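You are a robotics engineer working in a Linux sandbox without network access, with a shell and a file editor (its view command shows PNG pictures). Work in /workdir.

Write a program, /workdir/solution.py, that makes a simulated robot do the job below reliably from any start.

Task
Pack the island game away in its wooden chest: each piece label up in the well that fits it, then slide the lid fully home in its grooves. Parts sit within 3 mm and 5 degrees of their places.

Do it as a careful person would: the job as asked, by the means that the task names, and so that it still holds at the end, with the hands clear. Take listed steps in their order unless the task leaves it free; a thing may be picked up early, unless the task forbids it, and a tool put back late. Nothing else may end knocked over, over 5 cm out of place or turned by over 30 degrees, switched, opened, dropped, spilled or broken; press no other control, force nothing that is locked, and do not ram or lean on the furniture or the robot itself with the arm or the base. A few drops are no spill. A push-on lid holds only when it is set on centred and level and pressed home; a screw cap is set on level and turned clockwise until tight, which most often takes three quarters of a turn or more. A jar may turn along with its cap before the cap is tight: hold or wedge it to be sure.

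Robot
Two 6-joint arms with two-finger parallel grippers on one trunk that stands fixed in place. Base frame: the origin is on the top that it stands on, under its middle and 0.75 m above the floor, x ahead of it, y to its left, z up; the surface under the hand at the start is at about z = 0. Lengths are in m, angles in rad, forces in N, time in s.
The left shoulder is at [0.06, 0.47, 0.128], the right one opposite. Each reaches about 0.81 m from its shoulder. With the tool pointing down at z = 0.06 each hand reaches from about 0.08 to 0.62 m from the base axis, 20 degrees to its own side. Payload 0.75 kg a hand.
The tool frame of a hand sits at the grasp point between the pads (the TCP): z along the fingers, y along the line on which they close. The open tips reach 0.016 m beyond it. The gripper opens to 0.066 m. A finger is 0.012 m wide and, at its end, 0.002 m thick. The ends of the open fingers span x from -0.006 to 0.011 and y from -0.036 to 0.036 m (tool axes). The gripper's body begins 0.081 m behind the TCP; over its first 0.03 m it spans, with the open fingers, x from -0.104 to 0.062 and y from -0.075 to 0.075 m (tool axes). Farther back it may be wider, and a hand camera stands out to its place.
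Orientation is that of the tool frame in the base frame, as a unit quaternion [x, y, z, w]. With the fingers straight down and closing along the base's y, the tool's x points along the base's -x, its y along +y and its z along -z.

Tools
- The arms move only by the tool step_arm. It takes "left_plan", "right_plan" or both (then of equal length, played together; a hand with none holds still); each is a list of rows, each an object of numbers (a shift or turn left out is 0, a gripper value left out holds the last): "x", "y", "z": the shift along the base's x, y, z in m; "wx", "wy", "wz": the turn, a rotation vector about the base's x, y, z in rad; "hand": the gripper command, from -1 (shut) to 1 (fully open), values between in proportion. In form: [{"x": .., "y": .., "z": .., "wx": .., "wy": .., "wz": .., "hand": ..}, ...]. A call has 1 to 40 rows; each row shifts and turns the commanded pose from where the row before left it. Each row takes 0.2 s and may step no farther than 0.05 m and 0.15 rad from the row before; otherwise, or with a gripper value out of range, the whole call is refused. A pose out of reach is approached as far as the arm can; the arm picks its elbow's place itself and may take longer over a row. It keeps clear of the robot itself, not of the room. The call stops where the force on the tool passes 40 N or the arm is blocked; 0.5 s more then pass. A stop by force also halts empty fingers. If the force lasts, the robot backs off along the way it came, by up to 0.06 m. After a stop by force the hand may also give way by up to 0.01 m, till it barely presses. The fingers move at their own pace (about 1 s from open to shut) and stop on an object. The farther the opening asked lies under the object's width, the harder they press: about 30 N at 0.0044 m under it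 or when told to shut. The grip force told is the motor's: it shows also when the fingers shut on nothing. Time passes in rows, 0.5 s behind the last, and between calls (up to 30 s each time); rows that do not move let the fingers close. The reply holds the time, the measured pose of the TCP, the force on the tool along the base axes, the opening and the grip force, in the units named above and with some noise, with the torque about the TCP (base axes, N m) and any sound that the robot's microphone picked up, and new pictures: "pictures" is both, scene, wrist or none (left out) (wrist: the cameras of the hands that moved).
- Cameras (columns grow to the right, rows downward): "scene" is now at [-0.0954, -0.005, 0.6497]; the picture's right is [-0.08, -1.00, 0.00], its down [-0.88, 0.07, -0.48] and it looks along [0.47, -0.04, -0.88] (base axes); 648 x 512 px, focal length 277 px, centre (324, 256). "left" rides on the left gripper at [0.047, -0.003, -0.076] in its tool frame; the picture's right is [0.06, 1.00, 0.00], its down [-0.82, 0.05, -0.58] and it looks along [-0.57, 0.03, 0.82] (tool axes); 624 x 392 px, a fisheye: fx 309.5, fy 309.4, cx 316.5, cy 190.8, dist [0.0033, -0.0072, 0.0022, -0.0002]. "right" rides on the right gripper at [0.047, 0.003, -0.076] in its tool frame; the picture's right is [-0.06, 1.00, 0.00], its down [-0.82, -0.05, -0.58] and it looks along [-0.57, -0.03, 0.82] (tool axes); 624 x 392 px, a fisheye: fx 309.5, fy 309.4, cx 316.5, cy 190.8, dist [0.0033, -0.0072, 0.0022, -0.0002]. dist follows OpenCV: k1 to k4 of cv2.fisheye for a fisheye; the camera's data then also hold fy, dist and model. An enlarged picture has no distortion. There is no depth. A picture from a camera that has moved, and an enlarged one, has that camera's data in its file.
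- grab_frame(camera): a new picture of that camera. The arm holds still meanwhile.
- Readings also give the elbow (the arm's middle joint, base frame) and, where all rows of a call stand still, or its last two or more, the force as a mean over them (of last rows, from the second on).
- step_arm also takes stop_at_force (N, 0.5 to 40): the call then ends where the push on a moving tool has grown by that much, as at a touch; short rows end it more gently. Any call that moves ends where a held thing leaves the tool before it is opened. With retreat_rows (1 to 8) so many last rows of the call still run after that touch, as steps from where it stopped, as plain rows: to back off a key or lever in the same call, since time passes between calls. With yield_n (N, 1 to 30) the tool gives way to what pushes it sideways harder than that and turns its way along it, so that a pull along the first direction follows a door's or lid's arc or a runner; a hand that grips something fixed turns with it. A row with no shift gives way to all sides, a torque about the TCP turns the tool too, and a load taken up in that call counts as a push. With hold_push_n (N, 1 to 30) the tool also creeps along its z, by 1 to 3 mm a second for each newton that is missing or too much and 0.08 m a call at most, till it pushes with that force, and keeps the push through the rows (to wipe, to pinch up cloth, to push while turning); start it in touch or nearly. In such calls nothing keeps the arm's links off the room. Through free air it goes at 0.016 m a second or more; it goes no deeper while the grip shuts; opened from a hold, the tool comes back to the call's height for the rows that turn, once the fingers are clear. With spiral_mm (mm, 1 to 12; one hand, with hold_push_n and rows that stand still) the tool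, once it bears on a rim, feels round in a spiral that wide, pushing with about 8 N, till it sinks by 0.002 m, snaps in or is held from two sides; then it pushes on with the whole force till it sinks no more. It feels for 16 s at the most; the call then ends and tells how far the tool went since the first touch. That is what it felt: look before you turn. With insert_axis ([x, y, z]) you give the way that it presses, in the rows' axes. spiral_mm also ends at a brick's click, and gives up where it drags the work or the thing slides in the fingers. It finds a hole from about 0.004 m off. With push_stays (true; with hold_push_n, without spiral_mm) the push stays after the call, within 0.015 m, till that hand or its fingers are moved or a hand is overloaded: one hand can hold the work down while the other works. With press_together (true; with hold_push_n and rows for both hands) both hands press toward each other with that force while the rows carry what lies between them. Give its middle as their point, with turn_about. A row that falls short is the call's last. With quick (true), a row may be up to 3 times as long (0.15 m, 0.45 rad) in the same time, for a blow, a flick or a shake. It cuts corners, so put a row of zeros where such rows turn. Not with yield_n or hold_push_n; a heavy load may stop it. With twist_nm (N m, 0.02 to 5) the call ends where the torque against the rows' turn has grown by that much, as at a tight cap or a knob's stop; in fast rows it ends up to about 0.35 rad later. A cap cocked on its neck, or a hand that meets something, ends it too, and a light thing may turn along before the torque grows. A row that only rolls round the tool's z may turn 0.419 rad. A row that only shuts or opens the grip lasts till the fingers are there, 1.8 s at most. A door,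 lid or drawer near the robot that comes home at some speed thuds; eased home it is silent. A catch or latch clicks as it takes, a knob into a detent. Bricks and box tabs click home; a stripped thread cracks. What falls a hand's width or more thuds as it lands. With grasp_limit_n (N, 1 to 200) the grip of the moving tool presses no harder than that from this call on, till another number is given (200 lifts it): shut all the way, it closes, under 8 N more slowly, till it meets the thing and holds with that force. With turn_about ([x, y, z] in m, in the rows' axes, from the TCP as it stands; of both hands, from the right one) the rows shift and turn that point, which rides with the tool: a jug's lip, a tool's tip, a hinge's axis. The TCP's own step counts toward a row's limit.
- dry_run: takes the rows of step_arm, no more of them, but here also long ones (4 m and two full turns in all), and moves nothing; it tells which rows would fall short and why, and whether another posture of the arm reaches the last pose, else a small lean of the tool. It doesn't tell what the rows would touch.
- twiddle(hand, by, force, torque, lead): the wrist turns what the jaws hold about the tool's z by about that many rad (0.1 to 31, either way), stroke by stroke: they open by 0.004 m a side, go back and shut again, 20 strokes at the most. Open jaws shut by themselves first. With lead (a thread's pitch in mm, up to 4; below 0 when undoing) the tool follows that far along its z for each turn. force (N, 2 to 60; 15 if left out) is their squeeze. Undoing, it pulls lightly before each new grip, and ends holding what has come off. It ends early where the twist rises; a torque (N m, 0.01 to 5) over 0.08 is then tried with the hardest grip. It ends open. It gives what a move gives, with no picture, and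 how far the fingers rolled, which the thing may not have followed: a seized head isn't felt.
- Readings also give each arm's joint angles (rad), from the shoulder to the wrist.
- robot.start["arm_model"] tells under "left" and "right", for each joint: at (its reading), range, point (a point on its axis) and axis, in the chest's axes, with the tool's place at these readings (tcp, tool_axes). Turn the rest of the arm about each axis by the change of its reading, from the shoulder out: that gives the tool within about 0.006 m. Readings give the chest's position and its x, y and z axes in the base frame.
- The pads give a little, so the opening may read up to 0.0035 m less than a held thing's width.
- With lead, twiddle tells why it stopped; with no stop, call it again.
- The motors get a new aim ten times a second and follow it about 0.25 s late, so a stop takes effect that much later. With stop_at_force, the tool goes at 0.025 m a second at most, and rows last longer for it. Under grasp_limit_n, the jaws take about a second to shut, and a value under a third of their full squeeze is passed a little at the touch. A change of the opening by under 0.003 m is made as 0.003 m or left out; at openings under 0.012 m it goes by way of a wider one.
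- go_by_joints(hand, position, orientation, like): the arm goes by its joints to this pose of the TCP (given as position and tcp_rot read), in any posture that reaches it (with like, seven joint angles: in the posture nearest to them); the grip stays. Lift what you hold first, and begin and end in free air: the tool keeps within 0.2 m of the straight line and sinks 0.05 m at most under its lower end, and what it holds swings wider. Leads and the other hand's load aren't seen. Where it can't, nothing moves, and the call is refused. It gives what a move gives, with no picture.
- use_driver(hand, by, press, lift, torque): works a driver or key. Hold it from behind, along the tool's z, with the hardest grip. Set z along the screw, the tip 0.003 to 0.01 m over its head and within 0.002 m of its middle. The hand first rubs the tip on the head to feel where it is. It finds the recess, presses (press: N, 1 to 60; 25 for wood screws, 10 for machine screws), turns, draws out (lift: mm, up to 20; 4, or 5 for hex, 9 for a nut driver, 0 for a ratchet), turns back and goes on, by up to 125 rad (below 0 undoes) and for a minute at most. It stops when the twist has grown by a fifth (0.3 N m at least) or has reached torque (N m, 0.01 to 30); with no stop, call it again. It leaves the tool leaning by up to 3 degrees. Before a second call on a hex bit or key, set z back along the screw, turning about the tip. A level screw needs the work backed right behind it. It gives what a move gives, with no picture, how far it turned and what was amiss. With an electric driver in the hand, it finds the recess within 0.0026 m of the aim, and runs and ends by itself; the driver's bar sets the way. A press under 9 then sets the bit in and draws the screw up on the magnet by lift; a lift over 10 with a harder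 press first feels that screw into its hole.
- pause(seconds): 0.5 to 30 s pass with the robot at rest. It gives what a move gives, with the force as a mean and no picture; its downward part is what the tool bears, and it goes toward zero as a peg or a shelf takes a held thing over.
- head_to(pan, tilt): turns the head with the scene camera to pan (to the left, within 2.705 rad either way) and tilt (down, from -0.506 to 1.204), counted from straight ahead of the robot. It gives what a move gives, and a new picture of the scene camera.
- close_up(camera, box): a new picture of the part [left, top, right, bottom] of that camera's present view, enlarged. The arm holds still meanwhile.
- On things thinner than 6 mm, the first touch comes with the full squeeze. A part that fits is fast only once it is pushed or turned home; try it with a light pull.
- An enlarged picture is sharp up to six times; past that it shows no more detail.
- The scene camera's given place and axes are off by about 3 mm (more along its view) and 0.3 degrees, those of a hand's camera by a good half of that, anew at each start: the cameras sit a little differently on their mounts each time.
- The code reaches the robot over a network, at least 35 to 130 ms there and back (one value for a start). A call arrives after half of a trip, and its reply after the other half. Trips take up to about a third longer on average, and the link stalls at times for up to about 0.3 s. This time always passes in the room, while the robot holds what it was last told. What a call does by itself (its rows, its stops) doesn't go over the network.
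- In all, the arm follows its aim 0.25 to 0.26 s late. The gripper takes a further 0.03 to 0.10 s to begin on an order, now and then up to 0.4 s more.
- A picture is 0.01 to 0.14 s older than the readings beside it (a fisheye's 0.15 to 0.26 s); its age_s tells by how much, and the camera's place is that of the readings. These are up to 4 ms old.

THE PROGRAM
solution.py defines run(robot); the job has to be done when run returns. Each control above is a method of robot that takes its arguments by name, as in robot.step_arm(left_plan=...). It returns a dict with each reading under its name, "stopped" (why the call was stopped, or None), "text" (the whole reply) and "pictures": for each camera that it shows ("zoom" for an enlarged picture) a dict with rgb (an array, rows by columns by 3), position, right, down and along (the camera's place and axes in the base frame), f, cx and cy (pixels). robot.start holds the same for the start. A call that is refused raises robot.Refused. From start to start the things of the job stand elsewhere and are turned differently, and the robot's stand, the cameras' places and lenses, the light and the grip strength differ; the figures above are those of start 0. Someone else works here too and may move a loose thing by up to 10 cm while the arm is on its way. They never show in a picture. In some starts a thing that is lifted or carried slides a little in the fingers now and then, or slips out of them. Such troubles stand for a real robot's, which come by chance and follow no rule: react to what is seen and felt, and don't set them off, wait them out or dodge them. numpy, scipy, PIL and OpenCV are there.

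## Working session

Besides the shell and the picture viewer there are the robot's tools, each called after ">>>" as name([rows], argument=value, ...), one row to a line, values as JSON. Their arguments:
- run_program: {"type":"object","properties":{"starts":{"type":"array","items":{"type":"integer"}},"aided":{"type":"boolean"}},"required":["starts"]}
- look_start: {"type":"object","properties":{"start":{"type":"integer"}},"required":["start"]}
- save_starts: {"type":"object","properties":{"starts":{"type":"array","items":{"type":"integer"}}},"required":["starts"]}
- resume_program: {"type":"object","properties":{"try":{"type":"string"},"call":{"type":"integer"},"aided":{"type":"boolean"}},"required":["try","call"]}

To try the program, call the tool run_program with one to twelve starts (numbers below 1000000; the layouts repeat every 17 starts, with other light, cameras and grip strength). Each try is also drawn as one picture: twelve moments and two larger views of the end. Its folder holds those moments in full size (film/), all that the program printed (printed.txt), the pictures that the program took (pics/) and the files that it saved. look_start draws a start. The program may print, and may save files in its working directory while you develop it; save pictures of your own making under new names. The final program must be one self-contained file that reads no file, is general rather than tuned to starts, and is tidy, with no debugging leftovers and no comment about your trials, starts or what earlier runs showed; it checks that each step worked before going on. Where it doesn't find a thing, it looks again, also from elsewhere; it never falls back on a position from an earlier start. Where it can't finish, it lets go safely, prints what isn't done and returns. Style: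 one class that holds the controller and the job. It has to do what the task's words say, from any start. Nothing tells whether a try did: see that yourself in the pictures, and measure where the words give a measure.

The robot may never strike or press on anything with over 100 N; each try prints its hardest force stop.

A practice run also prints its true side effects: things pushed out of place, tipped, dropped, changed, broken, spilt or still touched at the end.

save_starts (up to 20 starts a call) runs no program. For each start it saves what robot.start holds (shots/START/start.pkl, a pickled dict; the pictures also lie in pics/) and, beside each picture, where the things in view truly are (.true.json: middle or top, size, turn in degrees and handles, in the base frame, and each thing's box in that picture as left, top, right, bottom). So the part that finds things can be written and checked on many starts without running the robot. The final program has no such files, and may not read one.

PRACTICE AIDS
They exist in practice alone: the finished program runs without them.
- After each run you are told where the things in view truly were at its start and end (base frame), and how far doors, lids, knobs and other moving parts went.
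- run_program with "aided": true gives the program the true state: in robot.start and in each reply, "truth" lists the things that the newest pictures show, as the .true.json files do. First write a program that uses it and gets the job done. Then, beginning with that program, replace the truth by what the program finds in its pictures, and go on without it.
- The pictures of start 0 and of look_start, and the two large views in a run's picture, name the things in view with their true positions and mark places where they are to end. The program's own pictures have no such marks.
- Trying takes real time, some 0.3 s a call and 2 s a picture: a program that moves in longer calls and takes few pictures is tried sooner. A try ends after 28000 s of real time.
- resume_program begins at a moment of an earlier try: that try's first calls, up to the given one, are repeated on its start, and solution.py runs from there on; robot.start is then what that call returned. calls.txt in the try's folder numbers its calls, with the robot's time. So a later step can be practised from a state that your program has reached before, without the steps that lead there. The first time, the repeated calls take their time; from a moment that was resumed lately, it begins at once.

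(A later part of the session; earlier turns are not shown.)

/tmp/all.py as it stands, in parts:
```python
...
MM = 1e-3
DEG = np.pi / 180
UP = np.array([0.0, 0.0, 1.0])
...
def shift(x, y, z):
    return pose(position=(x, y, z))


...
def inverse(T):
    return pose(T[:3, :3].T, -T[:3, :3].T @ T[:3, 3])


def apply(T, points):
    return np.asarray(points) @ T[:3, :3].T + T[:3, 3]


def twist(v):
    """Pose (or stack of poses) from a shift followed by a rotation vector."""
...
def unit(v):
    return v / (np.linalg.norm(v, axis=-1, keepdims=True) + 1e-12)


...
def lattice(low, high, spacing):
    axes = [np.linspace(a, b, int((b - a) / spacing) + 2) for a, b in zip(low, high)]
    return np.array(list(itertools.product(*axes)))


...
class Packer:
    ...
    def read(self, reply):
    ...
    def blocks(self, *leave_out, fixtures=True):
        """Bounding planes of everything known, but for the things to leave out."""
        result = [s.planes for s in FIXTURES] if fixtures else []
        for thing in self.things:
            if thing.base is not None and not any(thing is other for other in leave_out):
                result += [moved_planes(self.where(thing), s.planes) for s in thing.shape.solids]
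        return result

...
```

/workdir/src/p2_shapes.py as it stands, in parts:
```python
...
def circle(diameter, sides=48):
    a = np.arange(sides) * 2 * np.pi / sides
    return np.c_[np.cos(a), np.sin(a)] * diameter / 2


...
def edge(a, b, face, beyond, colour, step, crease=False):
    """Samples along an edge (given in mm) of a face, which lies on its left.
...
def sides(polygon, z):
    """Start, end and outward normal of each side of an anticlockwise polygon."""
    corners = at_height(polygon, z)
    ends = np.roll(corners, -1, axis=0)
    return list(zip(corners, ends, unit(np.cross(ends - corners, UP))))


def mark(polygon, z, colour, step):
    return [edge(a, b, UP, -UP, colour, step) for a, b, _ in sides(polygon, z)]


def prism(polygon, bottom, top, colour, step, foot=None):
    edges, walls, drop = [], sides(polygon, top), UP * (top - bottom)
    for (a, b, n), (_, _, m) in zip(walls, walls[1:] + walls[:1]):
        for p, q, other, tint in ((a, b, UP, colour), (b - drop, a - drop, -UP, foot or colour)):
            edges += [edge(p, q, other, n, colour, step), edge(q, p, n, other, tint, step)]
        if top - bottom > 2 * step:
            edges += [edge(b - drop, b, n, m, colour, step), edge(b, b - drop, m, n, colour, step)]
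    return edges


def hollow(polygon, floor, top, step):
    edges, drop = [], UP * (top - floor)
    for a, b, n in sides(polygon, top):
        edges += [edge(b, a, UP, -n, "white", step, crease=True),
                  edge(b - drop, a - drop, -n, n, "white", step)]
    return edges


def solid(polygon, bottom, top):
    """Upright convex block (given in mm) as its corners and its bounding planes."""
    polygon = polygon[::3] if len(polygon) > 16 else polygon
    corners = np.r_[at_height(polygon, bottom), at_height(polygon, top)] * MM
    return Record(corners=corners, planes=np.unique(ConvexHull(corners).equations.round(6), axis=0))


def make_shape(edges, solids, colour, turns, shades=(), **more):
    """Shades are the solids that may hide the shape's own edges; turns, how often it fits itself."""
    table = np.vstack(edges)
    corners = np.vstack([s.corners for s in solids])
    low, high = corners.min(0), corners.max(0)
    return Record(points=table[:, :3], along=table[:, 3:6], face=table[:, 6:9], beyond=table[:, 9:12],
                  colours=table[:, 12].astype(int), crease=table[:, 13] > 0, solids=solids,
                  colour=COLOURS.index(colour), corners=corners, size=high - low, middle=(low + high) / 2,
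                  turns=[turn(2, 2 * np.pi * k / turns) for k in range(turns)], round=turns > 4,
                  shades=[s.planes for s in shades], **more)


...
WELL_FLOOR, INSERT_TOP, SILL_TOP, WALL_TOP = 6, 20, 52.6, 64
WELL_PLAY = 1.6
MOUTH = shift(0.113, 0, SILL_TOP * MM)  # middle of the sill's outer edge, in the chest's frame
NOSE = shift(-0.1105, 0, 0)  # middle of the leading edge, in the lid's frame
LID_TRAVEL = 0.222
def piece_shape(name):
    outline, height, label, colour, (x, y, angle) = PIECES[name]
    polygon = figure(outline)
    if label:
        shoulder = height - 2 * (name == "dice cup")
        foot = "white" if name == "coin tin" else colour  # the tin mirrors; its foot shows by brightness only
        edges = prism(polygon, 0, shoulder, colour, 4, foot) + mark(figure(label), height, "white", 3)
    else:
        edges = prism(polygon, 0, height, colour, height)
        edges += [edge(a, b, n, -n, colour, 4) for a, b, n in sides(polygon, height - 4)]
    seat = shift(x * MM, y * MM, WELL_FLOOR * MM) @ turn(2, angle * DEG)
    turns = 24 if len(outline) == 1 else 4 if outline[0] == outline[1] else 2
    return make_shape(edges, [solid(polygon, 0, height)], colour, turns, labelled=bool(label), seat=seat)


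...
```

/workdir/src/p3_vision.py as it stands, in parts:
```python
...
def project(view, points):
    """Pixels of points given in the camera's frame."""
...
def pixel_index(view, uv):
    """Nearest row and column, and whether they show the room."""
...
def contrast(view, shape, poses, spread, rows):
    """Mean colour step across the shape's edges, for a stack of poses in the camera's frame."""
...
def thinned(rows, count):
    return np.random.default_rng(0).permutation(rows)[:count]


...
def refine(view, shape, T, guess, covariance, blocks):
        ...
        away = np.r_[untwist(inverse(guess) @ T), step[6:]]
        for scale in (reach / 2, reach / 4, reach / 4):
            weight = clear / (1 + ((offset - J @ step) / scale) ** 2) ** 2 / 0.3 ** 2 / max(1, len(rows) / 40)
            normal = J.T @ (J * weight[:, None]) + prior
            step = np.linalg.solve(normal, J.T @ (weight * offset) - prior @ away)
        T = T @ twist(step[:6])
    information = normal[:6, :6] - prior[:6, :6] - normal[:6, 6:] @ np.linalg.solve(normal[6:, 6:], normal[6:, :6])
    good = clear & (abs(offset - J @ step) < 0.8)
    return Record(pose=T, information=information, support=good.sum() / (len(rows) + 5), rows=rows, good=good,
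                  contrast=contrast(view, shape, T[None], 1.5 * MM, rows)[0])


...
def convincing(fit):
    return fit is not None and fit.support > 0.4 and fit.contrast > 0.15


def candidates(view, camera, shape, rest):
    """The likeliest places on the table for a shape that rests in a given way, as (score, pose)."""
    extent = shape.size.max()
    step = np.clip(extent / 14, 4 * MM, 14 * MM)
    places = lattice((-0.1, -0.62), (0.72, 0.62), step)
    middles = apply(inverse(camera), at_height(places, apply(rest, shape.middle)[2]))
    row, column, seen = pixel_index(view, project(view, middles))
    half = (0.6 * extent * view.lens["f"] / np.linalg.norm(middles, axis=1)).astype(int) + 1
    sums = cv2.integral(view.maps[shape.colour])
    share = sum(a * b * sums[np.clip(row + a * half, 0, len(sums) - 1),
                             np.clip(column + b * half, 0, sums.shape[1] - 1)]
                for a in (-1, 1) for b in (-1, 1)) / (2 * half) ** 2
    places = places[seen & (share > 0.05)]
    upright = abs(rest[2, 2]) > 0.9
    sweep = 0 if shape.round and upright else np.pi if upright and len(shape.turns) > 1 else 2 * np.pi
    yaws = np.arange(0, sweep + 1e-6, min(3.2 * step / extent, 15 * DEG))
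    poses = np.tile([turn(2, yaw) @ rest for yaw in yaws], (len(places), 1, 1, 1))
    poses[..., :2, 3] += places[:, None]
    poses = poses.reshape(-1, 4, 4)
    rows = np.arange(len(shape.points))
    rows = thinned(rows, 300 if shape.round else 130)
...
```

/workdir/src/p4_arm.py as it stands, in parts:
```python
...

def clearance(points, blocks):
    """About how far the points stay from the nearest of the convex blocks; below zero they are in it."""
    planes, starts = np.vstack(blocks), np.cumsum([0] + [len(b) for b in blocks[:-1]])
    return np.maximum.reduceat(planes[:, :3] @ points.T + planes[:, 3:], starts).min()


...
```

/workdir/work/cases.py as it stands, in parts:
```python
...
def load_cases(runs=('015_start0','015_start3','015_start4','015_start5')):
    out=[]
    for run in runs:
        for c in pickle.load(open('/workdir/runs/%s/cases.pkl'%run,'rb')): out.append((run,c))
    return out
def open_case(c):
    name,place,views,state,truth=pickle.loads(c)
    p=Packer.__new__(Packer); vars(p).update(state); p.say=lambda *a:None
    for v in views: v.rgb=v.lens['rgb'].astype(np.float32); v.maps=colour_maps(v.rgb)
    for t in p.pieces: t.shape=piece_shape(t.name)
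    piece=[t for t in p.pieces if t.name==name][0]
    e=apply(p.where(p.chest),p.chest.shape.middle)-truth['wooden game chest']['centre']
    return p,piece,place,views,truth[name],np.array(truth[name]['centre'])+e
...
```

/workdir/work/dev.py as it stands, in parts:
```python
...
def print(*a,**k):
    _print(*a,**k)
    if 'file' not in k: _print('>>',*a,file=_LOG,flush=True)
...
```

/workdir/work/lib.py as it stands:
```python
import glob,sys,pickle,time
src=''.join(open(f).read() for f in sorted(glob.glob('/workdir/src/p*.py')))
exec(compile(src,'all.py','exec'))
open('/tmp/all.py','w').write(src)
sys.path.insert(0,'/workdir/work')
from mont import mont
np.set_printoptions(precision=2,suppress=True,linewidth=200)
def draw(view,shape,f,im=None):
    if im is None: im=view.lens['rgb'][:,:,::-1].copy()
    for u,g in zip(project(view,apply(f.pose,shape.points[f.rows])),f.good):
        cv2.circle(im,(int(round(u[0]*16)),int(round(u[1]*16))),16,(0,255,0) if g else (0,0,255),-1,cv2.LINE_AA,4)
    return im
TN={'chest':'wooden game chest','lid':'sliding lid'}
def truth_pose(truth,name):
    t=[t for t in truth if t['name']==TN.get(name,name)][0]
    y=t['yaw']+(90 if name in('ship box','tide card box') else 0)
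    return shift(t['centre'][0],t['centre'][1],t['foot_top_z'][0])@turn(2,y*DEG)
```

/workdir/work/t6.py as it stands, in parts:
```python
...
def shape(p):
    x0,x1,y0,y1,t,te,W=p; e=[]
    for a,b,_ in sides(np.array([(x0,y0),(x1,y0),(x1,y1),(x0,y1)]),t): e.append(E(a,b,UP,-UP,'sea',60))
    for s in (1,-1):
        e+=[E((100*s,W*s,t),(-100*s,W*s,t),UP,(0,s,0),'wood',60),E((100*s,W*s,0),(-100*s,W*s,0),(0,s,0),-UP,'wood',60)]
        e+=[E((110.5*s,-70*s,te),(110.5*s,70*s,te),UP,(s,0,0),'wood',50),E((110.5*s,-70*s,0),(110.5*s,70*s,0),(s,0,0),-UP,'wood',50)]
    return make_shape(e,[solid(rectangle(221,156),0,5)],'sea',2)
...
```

View /tmp/m.png

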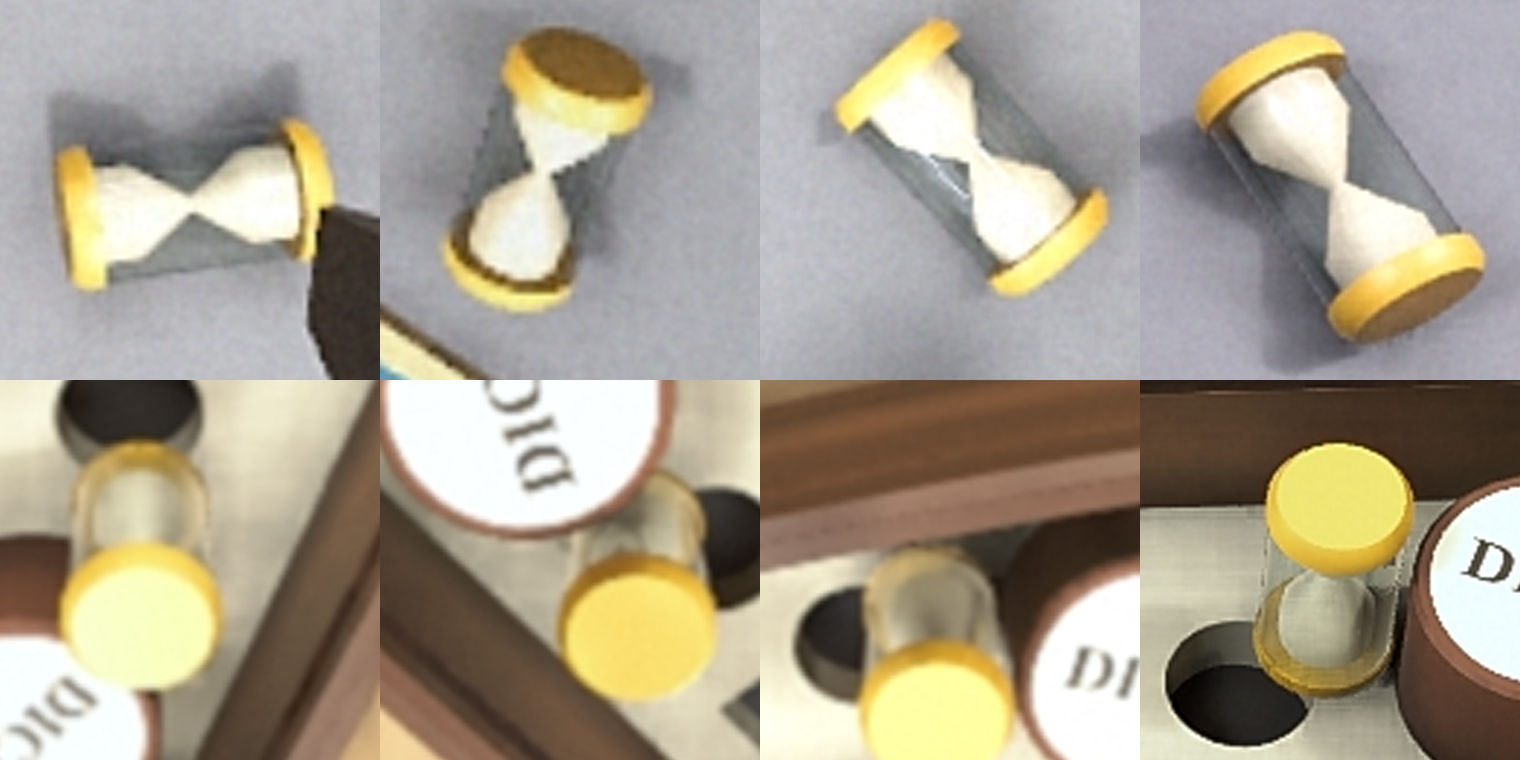

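```bash
cd /workdir && python3 - <<'E'
p='src/p2_shapes.py'; s=open(p).read()
a=s.index('def mark(polygon'); b=s.index('def hollow(')
s=s[:a]+'''def mark(polygon, z, colour, step):
    return [edge(a, b, UP, UP, colour, step, crease=True) for a, b, _ in sides(polygon, z)]


def rim(polygon, z, facing, colour, step, wall_colour=None, taper=0):
    """Edges round a level face that looks up (1) or down (-1): by turns those of the face and of a wall."""
    edges = []
    for a, b, n in sides(polygon, z):
        (a, b), n = (a, b)[::facing], unit(n + taper * UP)
        edges += [edge(a, b, facing * UP, n, colour, step), edge(b, a, n, facing * UP, wall_colour or colour, step)]
    return edges


def prism(polygon, bottom, top, colour, step, foot=None):
    edges = rim(polygon, top, 1, colour, step) + rim(polygon, bottom, -1, colour, step, foot)
    if top - bottom > 2 * step:
        walls, drop = sides(polygon, top), UP * (top - bottom)
        for (_, b, n), (_, _, m) in zip(walls, walls[1:] + walls[:1]):
            edges += [edge(b - drop, b, n, m, colour, step), edge(b, b - drop, m, n, colour, step)]
    return edges


'''+s[b:]
s=s.replace('''    else:
        edges = prism(polygon, 0, height, colour, height)
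        edges += [edge(a, b, n, -n, colour, 4) for a, b, n in sides(polygon, height - 4)]
''','''    else:
        edges = []
        for end, facing in ((0, -1), (height, 1)):  # two tapered caps on a clear tube
            edges += rim(circle(TIMER_END), end, facing, colour, 4, taper=0.2 * facing)
            edges += rim(polygon, end - 5 * facing, -facing, colour, 4, taper=0.2 * facing)[1::2]
''')
s=s.replace('WELL_PLAY = 1.6\n','WELL_PLAY = 1.6\nTIMER_END = 22\n')
s=s.replace('''    return make_shape(edges, [solid(polygon, 0, height)], colour, turns, labelled=bool(label), seat=seat)
''','''    shape = make_shape(edges, [solid(polygon, 0, height)], colour, turns, labelled=bool(label), seat=seat)
    shape.label = shape.crease
    return shape
''')
open(p,'w').write(s)
p='src/p3_vision.py'; s=open(p).read()
s=s.replace('''def candidates(view''','''def colour_share(view, colour, points, radius):
    """Share of a colour in a square round each point (camera frame), and whether the point is in view."""
    row, column, seen = pixel_index(view, project(view, points))
    half = (radius * view.lens["f"] / np.linalg.norm(points, axis=1)).astype(int) + 1
    sums = cv2.integral(view.maps[colour] * view.clear)
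    total = sum(a * b * sums[np.clip(row + a * half, 0, len(sums) - 1), np.clip(column + b * half, 0, len(sums[0]) - 1)]
                for a in (-1, 1) for b in (-1, 1))
    return total / (2 * half) ** 2, seen


def blobs(views, cameras, shape, points):
    """The few points round which the pictures show most of a patch of the shape's colour and size."""
    radius, score = shape.size.mean() / 2, np.zeros(len(points))
    for view, camera in zip(views, cameras):
        (core, seen), (body, _), (around, _) = (colour_share(view, shape.colour, apply(inverse(camera), points), r * radius)
                                                for r in (0.7, 1.2, 2))
        score += seen * (0.3 * core + 1.5 * body - 1.8 * around)
    found = []
    for _ in range(4):
        found.append(points[score.argmax()])
        score[np.linalg.norm(points - found[-1], axis=1) < 1.5 * radius] = -np.inf
    return found


def tumbled(views, cameras, shape, middle):
    """The pose, of any turn and with about the given middle, that shows best in all pictures: (score, pose)."""
    rng = np.random.default_rng(0)
    quarters = Rotation.create_group("O").as_rotvec()
    rows = thinned(np.arange(len(shape.points)), 500 if shape.round else 220)
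    label, poses = rows[shape.label[rows]], shift(*middle)[None]
    for count, mm, degrees, spread in ((5000, 5, 180, 5), (3000, 4, 15, 4), (2000, 2.5, 8, 3), (1500, 1.5, 5, 2),
                                       (1000, 1, 3, 1.5), (600, 0.6, 1.5, 1.5)):
        moves = rng.normal(size=(count, 6)) * np.repeat([mm * MM, degrees * DEG], 3)
        flips = quarters[rng.integers(24, size=count)] * (rng.random((count, 1)) < 0.4)
        poses = np.r_[poses, poses[rng.integers(len(poses), size=count)] @ twist(np.c_[0 * flips, flips]) @ twist(moves)]
        score = 0.02 * poses[:, 2, 2]
        for view, camera in zip(views, cameras):
            relative = inverse(camera) @ poses @ shift(*-shape.middle)
            score += contrast(view, shape, relative, spread * MM, rows)
            score += 0.4 * contrast(view, shape, relative, spread * MM, label)
        poses = poses[np.argsort(-score)[:count // 60]]
    return score.max(), poses[0] @ shift(*-shape.middle)


def candidates(view''')
a=s.index('    row, column, seen = pixel_index(view, project(view, middles))'); b=s.index('    places = places[seen &')
s=s[:a]+'    share, seen = colour_share(view, shape.colour, middles, 0.6 * extent)\n'+s[b:]
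open(p,'w').write(s)
E
cat > work/t9.py <<'E'
exec(open('/workdir/work/cases.py').read())
C=load_cases(); ims=[]
sel=[int(a) for a in sys.argv[1:]] or range(len(C))
for k in sel:
    p,piece,place,views,t,centre=open_case(C[k][1]); t0=time.time()
    cams=[p.camera(v) for v in views]; others=p.blocks(piece)
    pts=lattice(np.r_[place[:2]-0.18,0.012],np.r_[place[:2]+0.18,0.07],0.006)
    B=blobs(views,cams,piece.shape,pts)
    R=[tumbled(views,cams,piece.shape,b) for b in B[:2]]
    sc,T=max(R,key=lambda r:r[0])
    print(k,piece.name,'blob err',[int(np.linalg.norm(b-centre)*1e3) for b in B],'scores',np.array([r[0] for r in R]),'err',(apply(T,piece.shape.middle)-centre)*1e3,'tilt %.0f true %d'%(np.arccos(T[2,2])/DEG,t['tilt']),'%.0fs'%(time.time()-t0),flush=True)
E
(python3 work/t9.py 0 1 2 3 4 5 6 7 8 9 10 11 > /tmp/o1 &  python3 work/t9.py 12 13 14 15 16 17 18 19 20 21 22 23 > /tmp/o2; wait; cat /tmp/o1 /tmp/o2)
```

```text
0 ship box blob err [7, 25, 28, 29] scores [2.14 1.62] err [ 3.84  1.23 -4.69] tilt 87 true 89 4s
1 pawn box blob err [4, 26, 29, 45] scores [3.76 2.32] err [ 3.01  2.71 -4.14] tilt 2 true 0 5s
2 coin tin blob err [1, 25, 26, 58] scores [1.71 1.37] err [ 0.26 -1.87 -1.58] tilt 76 true 74 4s
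3 map tile box blob err [27, 22, 31, 42] scores [2.44 2.3 ] err [ 5.43 -1.1  -5.91] tilt 2 true 3 5s
4 dice cup blob err [14, 244, 20, 266] scores [1.62 0.82] err [-2.42 -1.07 -2.3 ] tilt 91 true 89 4s
5 tide card box blob err [4, 34, 36, 31] scores [2.28 1.37] err [0.47 0.49 1.35] tilt 94 true 89 4s
6 ship box blob err [4, 35, 29, 31] scores [1.55 1.27] err [2.59 1.16 1.08] tilt 14 true 18 5s
7 pawn box blob err [15, 15, 22, 25] scores [2.91 2.9 ] err [-0.13 -1.43  0.13] tilt 1 true 0 5s
8 coin tin blob err [15, 17, 97, 82] scores [1.86 1.84] err [ 4.03 -4.44  7.13] tilt 2 true 0 5s
9 map tile box blob err [12, 40, 43, 46] scores [2.45 1.29] err [ 2.65  0.79 -1.75] tilt 29 true 30 5s
10 ship box blob err [11, 22, 26, 33] scores [3.78 2.73] err [-0.17  2.26 -2.34] tilt 1 true 0 5s
11 pawn box blob err [10, 20, 25, 27] scores [2.36 2.3 ] err [ 0.47  4.13 -4.67] tilt 175 true 180 3s
12 coin tin blob err [99, 111, 9, 97] scores [0.82 0.75] err [-30.06  91.72  23.  ] tilt 128 true 0 4s
13 map tile box blob err [23, 25, 56, 58] scores [2.82 2.4 ] err [ 0.82  1.31 -1.42] tilt 16 true 16 6s
14 dice cup blob err [1, 36, 33, 32] scores [2.58 1.32] err [-3.83  0.88  1.45] tilt 88 true 89 4s
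15 tide card box blob err [16, 21, 29, 70] scores [2.69 2.35] err [-3.46  2.75  0.57] tilt 4 true 0 5s
16 sand timer blob err [99, 88, 79, 22] scores [0.92 0.63] err [  10.3  -109.74    7.65] tilt 107 true 90 4s
17 ship box blob err [5, 31, 33, 35] scores [1.6  0.97] err [ 4.6   6.   -0.99] tilt 43 true 47 5s
18 pawn box blob err [6, 24, 26, 34] scores [2.75 2.48] err [-2.88  0.98  4.92] tilt 25 true 29 5s
19 coin tin blob err [5, 20, 45, 31] scores [1.29 1.14] err [ 7.79 -6.16  4.35] tilt 30 true 37 4s
20 map tile box blob err [20, 31, 24, 44] scores [3.14 1.97] err [ 2.86  4.45 -3.35] tilt 1 true 0 6s
21 dice cup blob err [49, 85, 123, 166] scores [0.93 0.83] err [ 28.57 -18.43   7.61] tilt 80 true 0 3s
22 tide card box blob err [10, 22, 40, 32] scores [2.13 1.03] err [ 5.66  0.29 -9.93] tilt 48 true 48 4s
23 sand timer blob err [25, 95, 6, 102] scores [1.65 0.97] err [-10.04   3.82   9.71] tilt 0 true 0 4s
```

```bash
cd /workdir && cp -r src /tmp/src_before_recovery && python3 - <<'E'
p='src/p4_arm.py'; s=open(p).read()
s=s.replace('''def clearance(points, blocks):
    """About how far the points stay from the nearest of the convex blocks; below zero they are in it."""
    planes, starts = np.vstack(blocks), np.cumsum([0] + [len(b) for b in blocks[:-1]])
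    return np.maximum.reduceat(planes[:, :3] @ points.T + planes[:, 3:], starts).min()
''','''def distances(points, blocks):
    """About how far each point is from the nearest of the convex blocks; below zero it is in it."""
    return np.min([(planes[:, :3] @ points.T + planes[:, 3:]).max(0) for planes in blocks], axis=0)


def clearance(points, blocks):
    return distances(points, blocks).min()
''')
open(p,'w').write(s)
p='src/p3_vision.py'; s=open(p).read()
a=s.index('def blobs('); b=s.index('def candidates(')
s=s[:a]+'''def blobs(views, cameras, shape, points):
    """The few points round which the pictures agree best on a patch of the shape's colour and size."""
    radius, score = shape.size.mean() / 2, np.zeros(len(points))
    for view, camera in zip(views, cameras):
        near = apply(inverse(camera), points)
        (core, seen), (body, _), (around, _) = (colour_share(view, shape.colour, near, r * radius) for r in (0.7, 1.2, 2))
        score += seen * np.tanh((0.3 * core + 1.5 * body - 1.8 * around) / BLOB)
    found = []
    for _ in range(5):
        found.append(points[score.argmax()])
        score[np.linalg.norm(points - found[-1], axis=1) < 1.5 * radius] = -np.inf
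    return found


BLOB = 0.15
def tumbled(views, cameras, shape, middle):
    """The pose, of any turn and with about the given middle, that shows best in all pictures: (score, pose)."""
    rng = np.random.default_rng(0)
    quarters = twist(np.c_[np.zeros((24, 3)), Rotation.create_group("O").as_rotvec()])
    rows = thinned(np.arange(len(shape.points)), 500 if shape.round else 220)
    poses = shift(*middle)[None]
    for count, mm, degrees, spread in ((5000, 6, 25, 5), (3000, 4, 15, 4), (2000, 2.5, 8, 3), (1500, 1.5, 5, 2),
                                       (1000, 1, 3, 1.5), (600, 0.6, 1.5, 1.5)):
        trials = poses[rng.integers(len(poses), size=count)]
        trials[::2] = trials[::2] @ quarters[rng.integers(24, size=count // 2)]
        poses = np.r_[poses, trials @ twist(rng.normal(size=(count, 6)) * np.repeat([mm * MM, degrees * DEG], 3))]
        score = 0.02 * poses[:, 2, 2]
        for view, camera in zip(views, cameras):
            relative = inverse(camera) @ poses @ shift(*-shape.middle)
            score += contrast(view, shape, relative, spread * MM, rows)
            score += 0.4 * contrast(view, shape, relative, spread * MM, rows[shape.label[rows]])
        poses = poses[np.argsort(-score)[:count // 60]]
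    return score.max(), poses[0] @ shift(*-shape.middle)


'''+s[b:]
s=s.replace('''    return Record(pose=T, information=information, support=good.sum() / (len(rows) + 5), rows=rows, good=good,
                  contrast=contrast(view, shape, T[None], 1.5 * MM, rows)[0])
''','''    label = rows[shape.label[rows]]
    return Record(pose=T, information=information, support=good.sum() / (len(rows) + 5), rows=rows, good=good,
                  contrast=contrast(view, shape, T[None], 1.5 * MM, rows)[0],
                  blank=len(label) > 15 and contrast(view, shape, T[None], 1.5 * MM, label)[0] < 0.15)
''')
s=s.replace("return fit is not None and fit.support > 0.4 and fit.contrast > 0.15","return fit is not None and fit.support > 0.4 and fit.contrast > 0.15 and not fit.blank")
open(p,'w').write(s)
p='src/p2_shapes.py'; s=open(p).read()
s=s.replace('''    shape = make_shape(edges, [solid(polygon, 0, height)], colour, turns, labelled=bool(label), seat=seat)
    shape.label = shape.crease
    return shape
''','''    return make_shape(edges, [solid(polygon, 0, height)], colour, turns, seat=seat)
''')
s=s.replace('''def make_shape(edges, solids, colour, turns, shades=(), **more):
    """Shades are the solids that may hide the shape's own edges; turns, how often it fits itself."""
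    table = np.vstack(edges)
''','''def make_shape(edges, solids, colour, turns, shades=(), seat=None):
    """Shades are the solids that may hide the shape's own edges; turns, how often it fits itself."""
    table = np.vstack(edges)
    crease = table[:, 13] > 0
''')
s=s.replace('''colours=table[:, 12].astype(int), crease=table[:, 13] > 0, solids=solids,''','''colours=table[:, 12].astype(int), crease=crease, label=crease & (seat is not None), solids=solids,''')
s=s.replace("shades=[s.planes for s in shades], **more)","shades=[s.planes for s in shades], seat=seat)")
open(p,'w').write(s)
E
cat > work/t9.py <<'E'
exec(open('/workdir/work/cases.py').read())
C=load_cases(); ims=[]
sel=[int(a) for a in sys.argv[1:]] or range(len(C))
for k in sel:
    p,piece,place,views,t,centre=open_case(C[k][1]); t0=time.time()
    cams=[p.camera(v) for v in views]; others=p.blocks(piece)
    pts=lattice(np.r_[place[:2]-0.18,0.012],np.r_[place[:2]+0.18,0.07],0.006)
    d=distances(pts,others); pts=pts[(d>0.3*piece.shape.size.min())&(d<0.6*piece.shape.size.max()+0.01)]
    out=[]
    for BLOB in (0.07,0.15,0.3,1):
        out.append([int(np.linalg.norm(b-centre)*1e3) for b in blobs(views,cams,piece.shape,pts)])
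    up=[]
    for v,c in zip(views,cams):
        up+=[(s,T) for s,T in candidates(v,c,piece.shape,shift(0,0,0.01))]
    up.sort(key=lambda x:-x[0])
    print(k,piece.name[:5],t['tilt'],*out,'up',[int(np.linalg.norm(apply(T,piece.shape.middle)-centre)*1e3) for s,T in up[:4]],'%.0fs'%(time.time()-t0),flush=True)
E
(python3 work/t9.py 2 3 4 5 8 9 12 13 > /tmp/o1 &  python3 work/t9.py 14 16 17 19 21 22 23 > /tmp/o2; wait; cat /tmp/o1 /tmp/o2)
```

```text
2 coin  74 [1, 24, 95, 25, 100] [1, 25, 95, 100, 172] [1, 25, 95, 27, 100] [1, 28, 26, 95, 100] up [388, 390, 393, 309] 1s
3 map t 3 [22, 33, 23, 40, 51] [22, 33, 23, 37, 45] [23, 27, 28, 50, 51] [23, 22, 36, 43, 63] up [4, 4, 4, 4] 1s
4 dice  89 [229, 260, 257, 257, 287] [230, 261, 257, 257, 22] [230, 25, 11, 257, 261] [2, 235, 32, 35, 275] up [277, 406, 426, 368] 1s
5 tide  89 [4, 33, 33, 28, 41] [4, 33, 33, 30, 41] [4, 33, 33, 30, 37] [4, 34, 36, 31, 33] up [25, 22, 33, 26] 1s
8 coin  0 [5, 104, 85, 29, 173] [5, 97, 82, 29, 77] [5, 97, 82, 28, 77] [5, 97, 82, 28, 77] up [10, 11, 350, 13] 1s
9 map t 30 [12, 32, 53, 44, 190] [9, 38, 46, 47, 190] [9, 38, 46, 47, 190] [12, 39, 43, 42, 190] up [3, 3, 9, 8] 2s
12 coin  0 [97, 4, 114, 104, 129] [97, 9, 114, 122, 192] [102, 9, 114, 127, 71] [100, 9, 113, 71, 20] up [5, 6, 5, 5] 1s
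13 map t 16 [16, 41, 38, 55, 28] [18, 40, 34, 55, 56] [13, 45, 55, 38, 34] [15, 35, 55, 37, 50] up [3, 5, 3, 3] 1s
14 dice  89 [7, 33, 31, 30, 81] [7, 30, 30, 32, 81] [7, 30, 30, 81, 32] [1, 32, 36, 82, 34] up [55, 10, 44, 12] 1s
16 sand  90 [22, 92, 26, 23, 75] [22, 92, 26, 77, 23] [22, 87, 77, 26, 70] [87, 22, 81, 26, 70] up [524, 69, 74, 520] 1s
17 ship  47 [7, 40, 31, 37, 34] [7, 40, 31, 33, 38] [7, 40, 31, 33, 38] [7, 36, 40, 33, 27] up [8, 11, 10, 8] 1s
19 coin  37 [9, 30, 21, 180, 168] [9, 30, 20, 183, 180] [7, 36, 27, 183, 23] [7, 33, 29, 183, 27] up [13, 89, 101, 113] 1s
21 dice  0 [54, 48, 138, 51, 139] [54, 48, 139, 87, 138] [54, 87, 139, 48, 104] [54, 87, 104, 139, 123] up [9, 4, 12, 9] 1s
22 tide  48 [6, 31, 36, 26, 34] [6, 31, 36, 26, 34] [6, 31, 36, 26, 47] [6, 27, 35, 27, 36] up [73, 11, 21, 9] 2s
23 sand  0 [20, 104, 13, 85, 41] [20, 104, 9, 85, 41] [20, 104, 9, 90, 110] [25, 6, 96, 105, 115] up [12, 17, 23, 14] 2s
```

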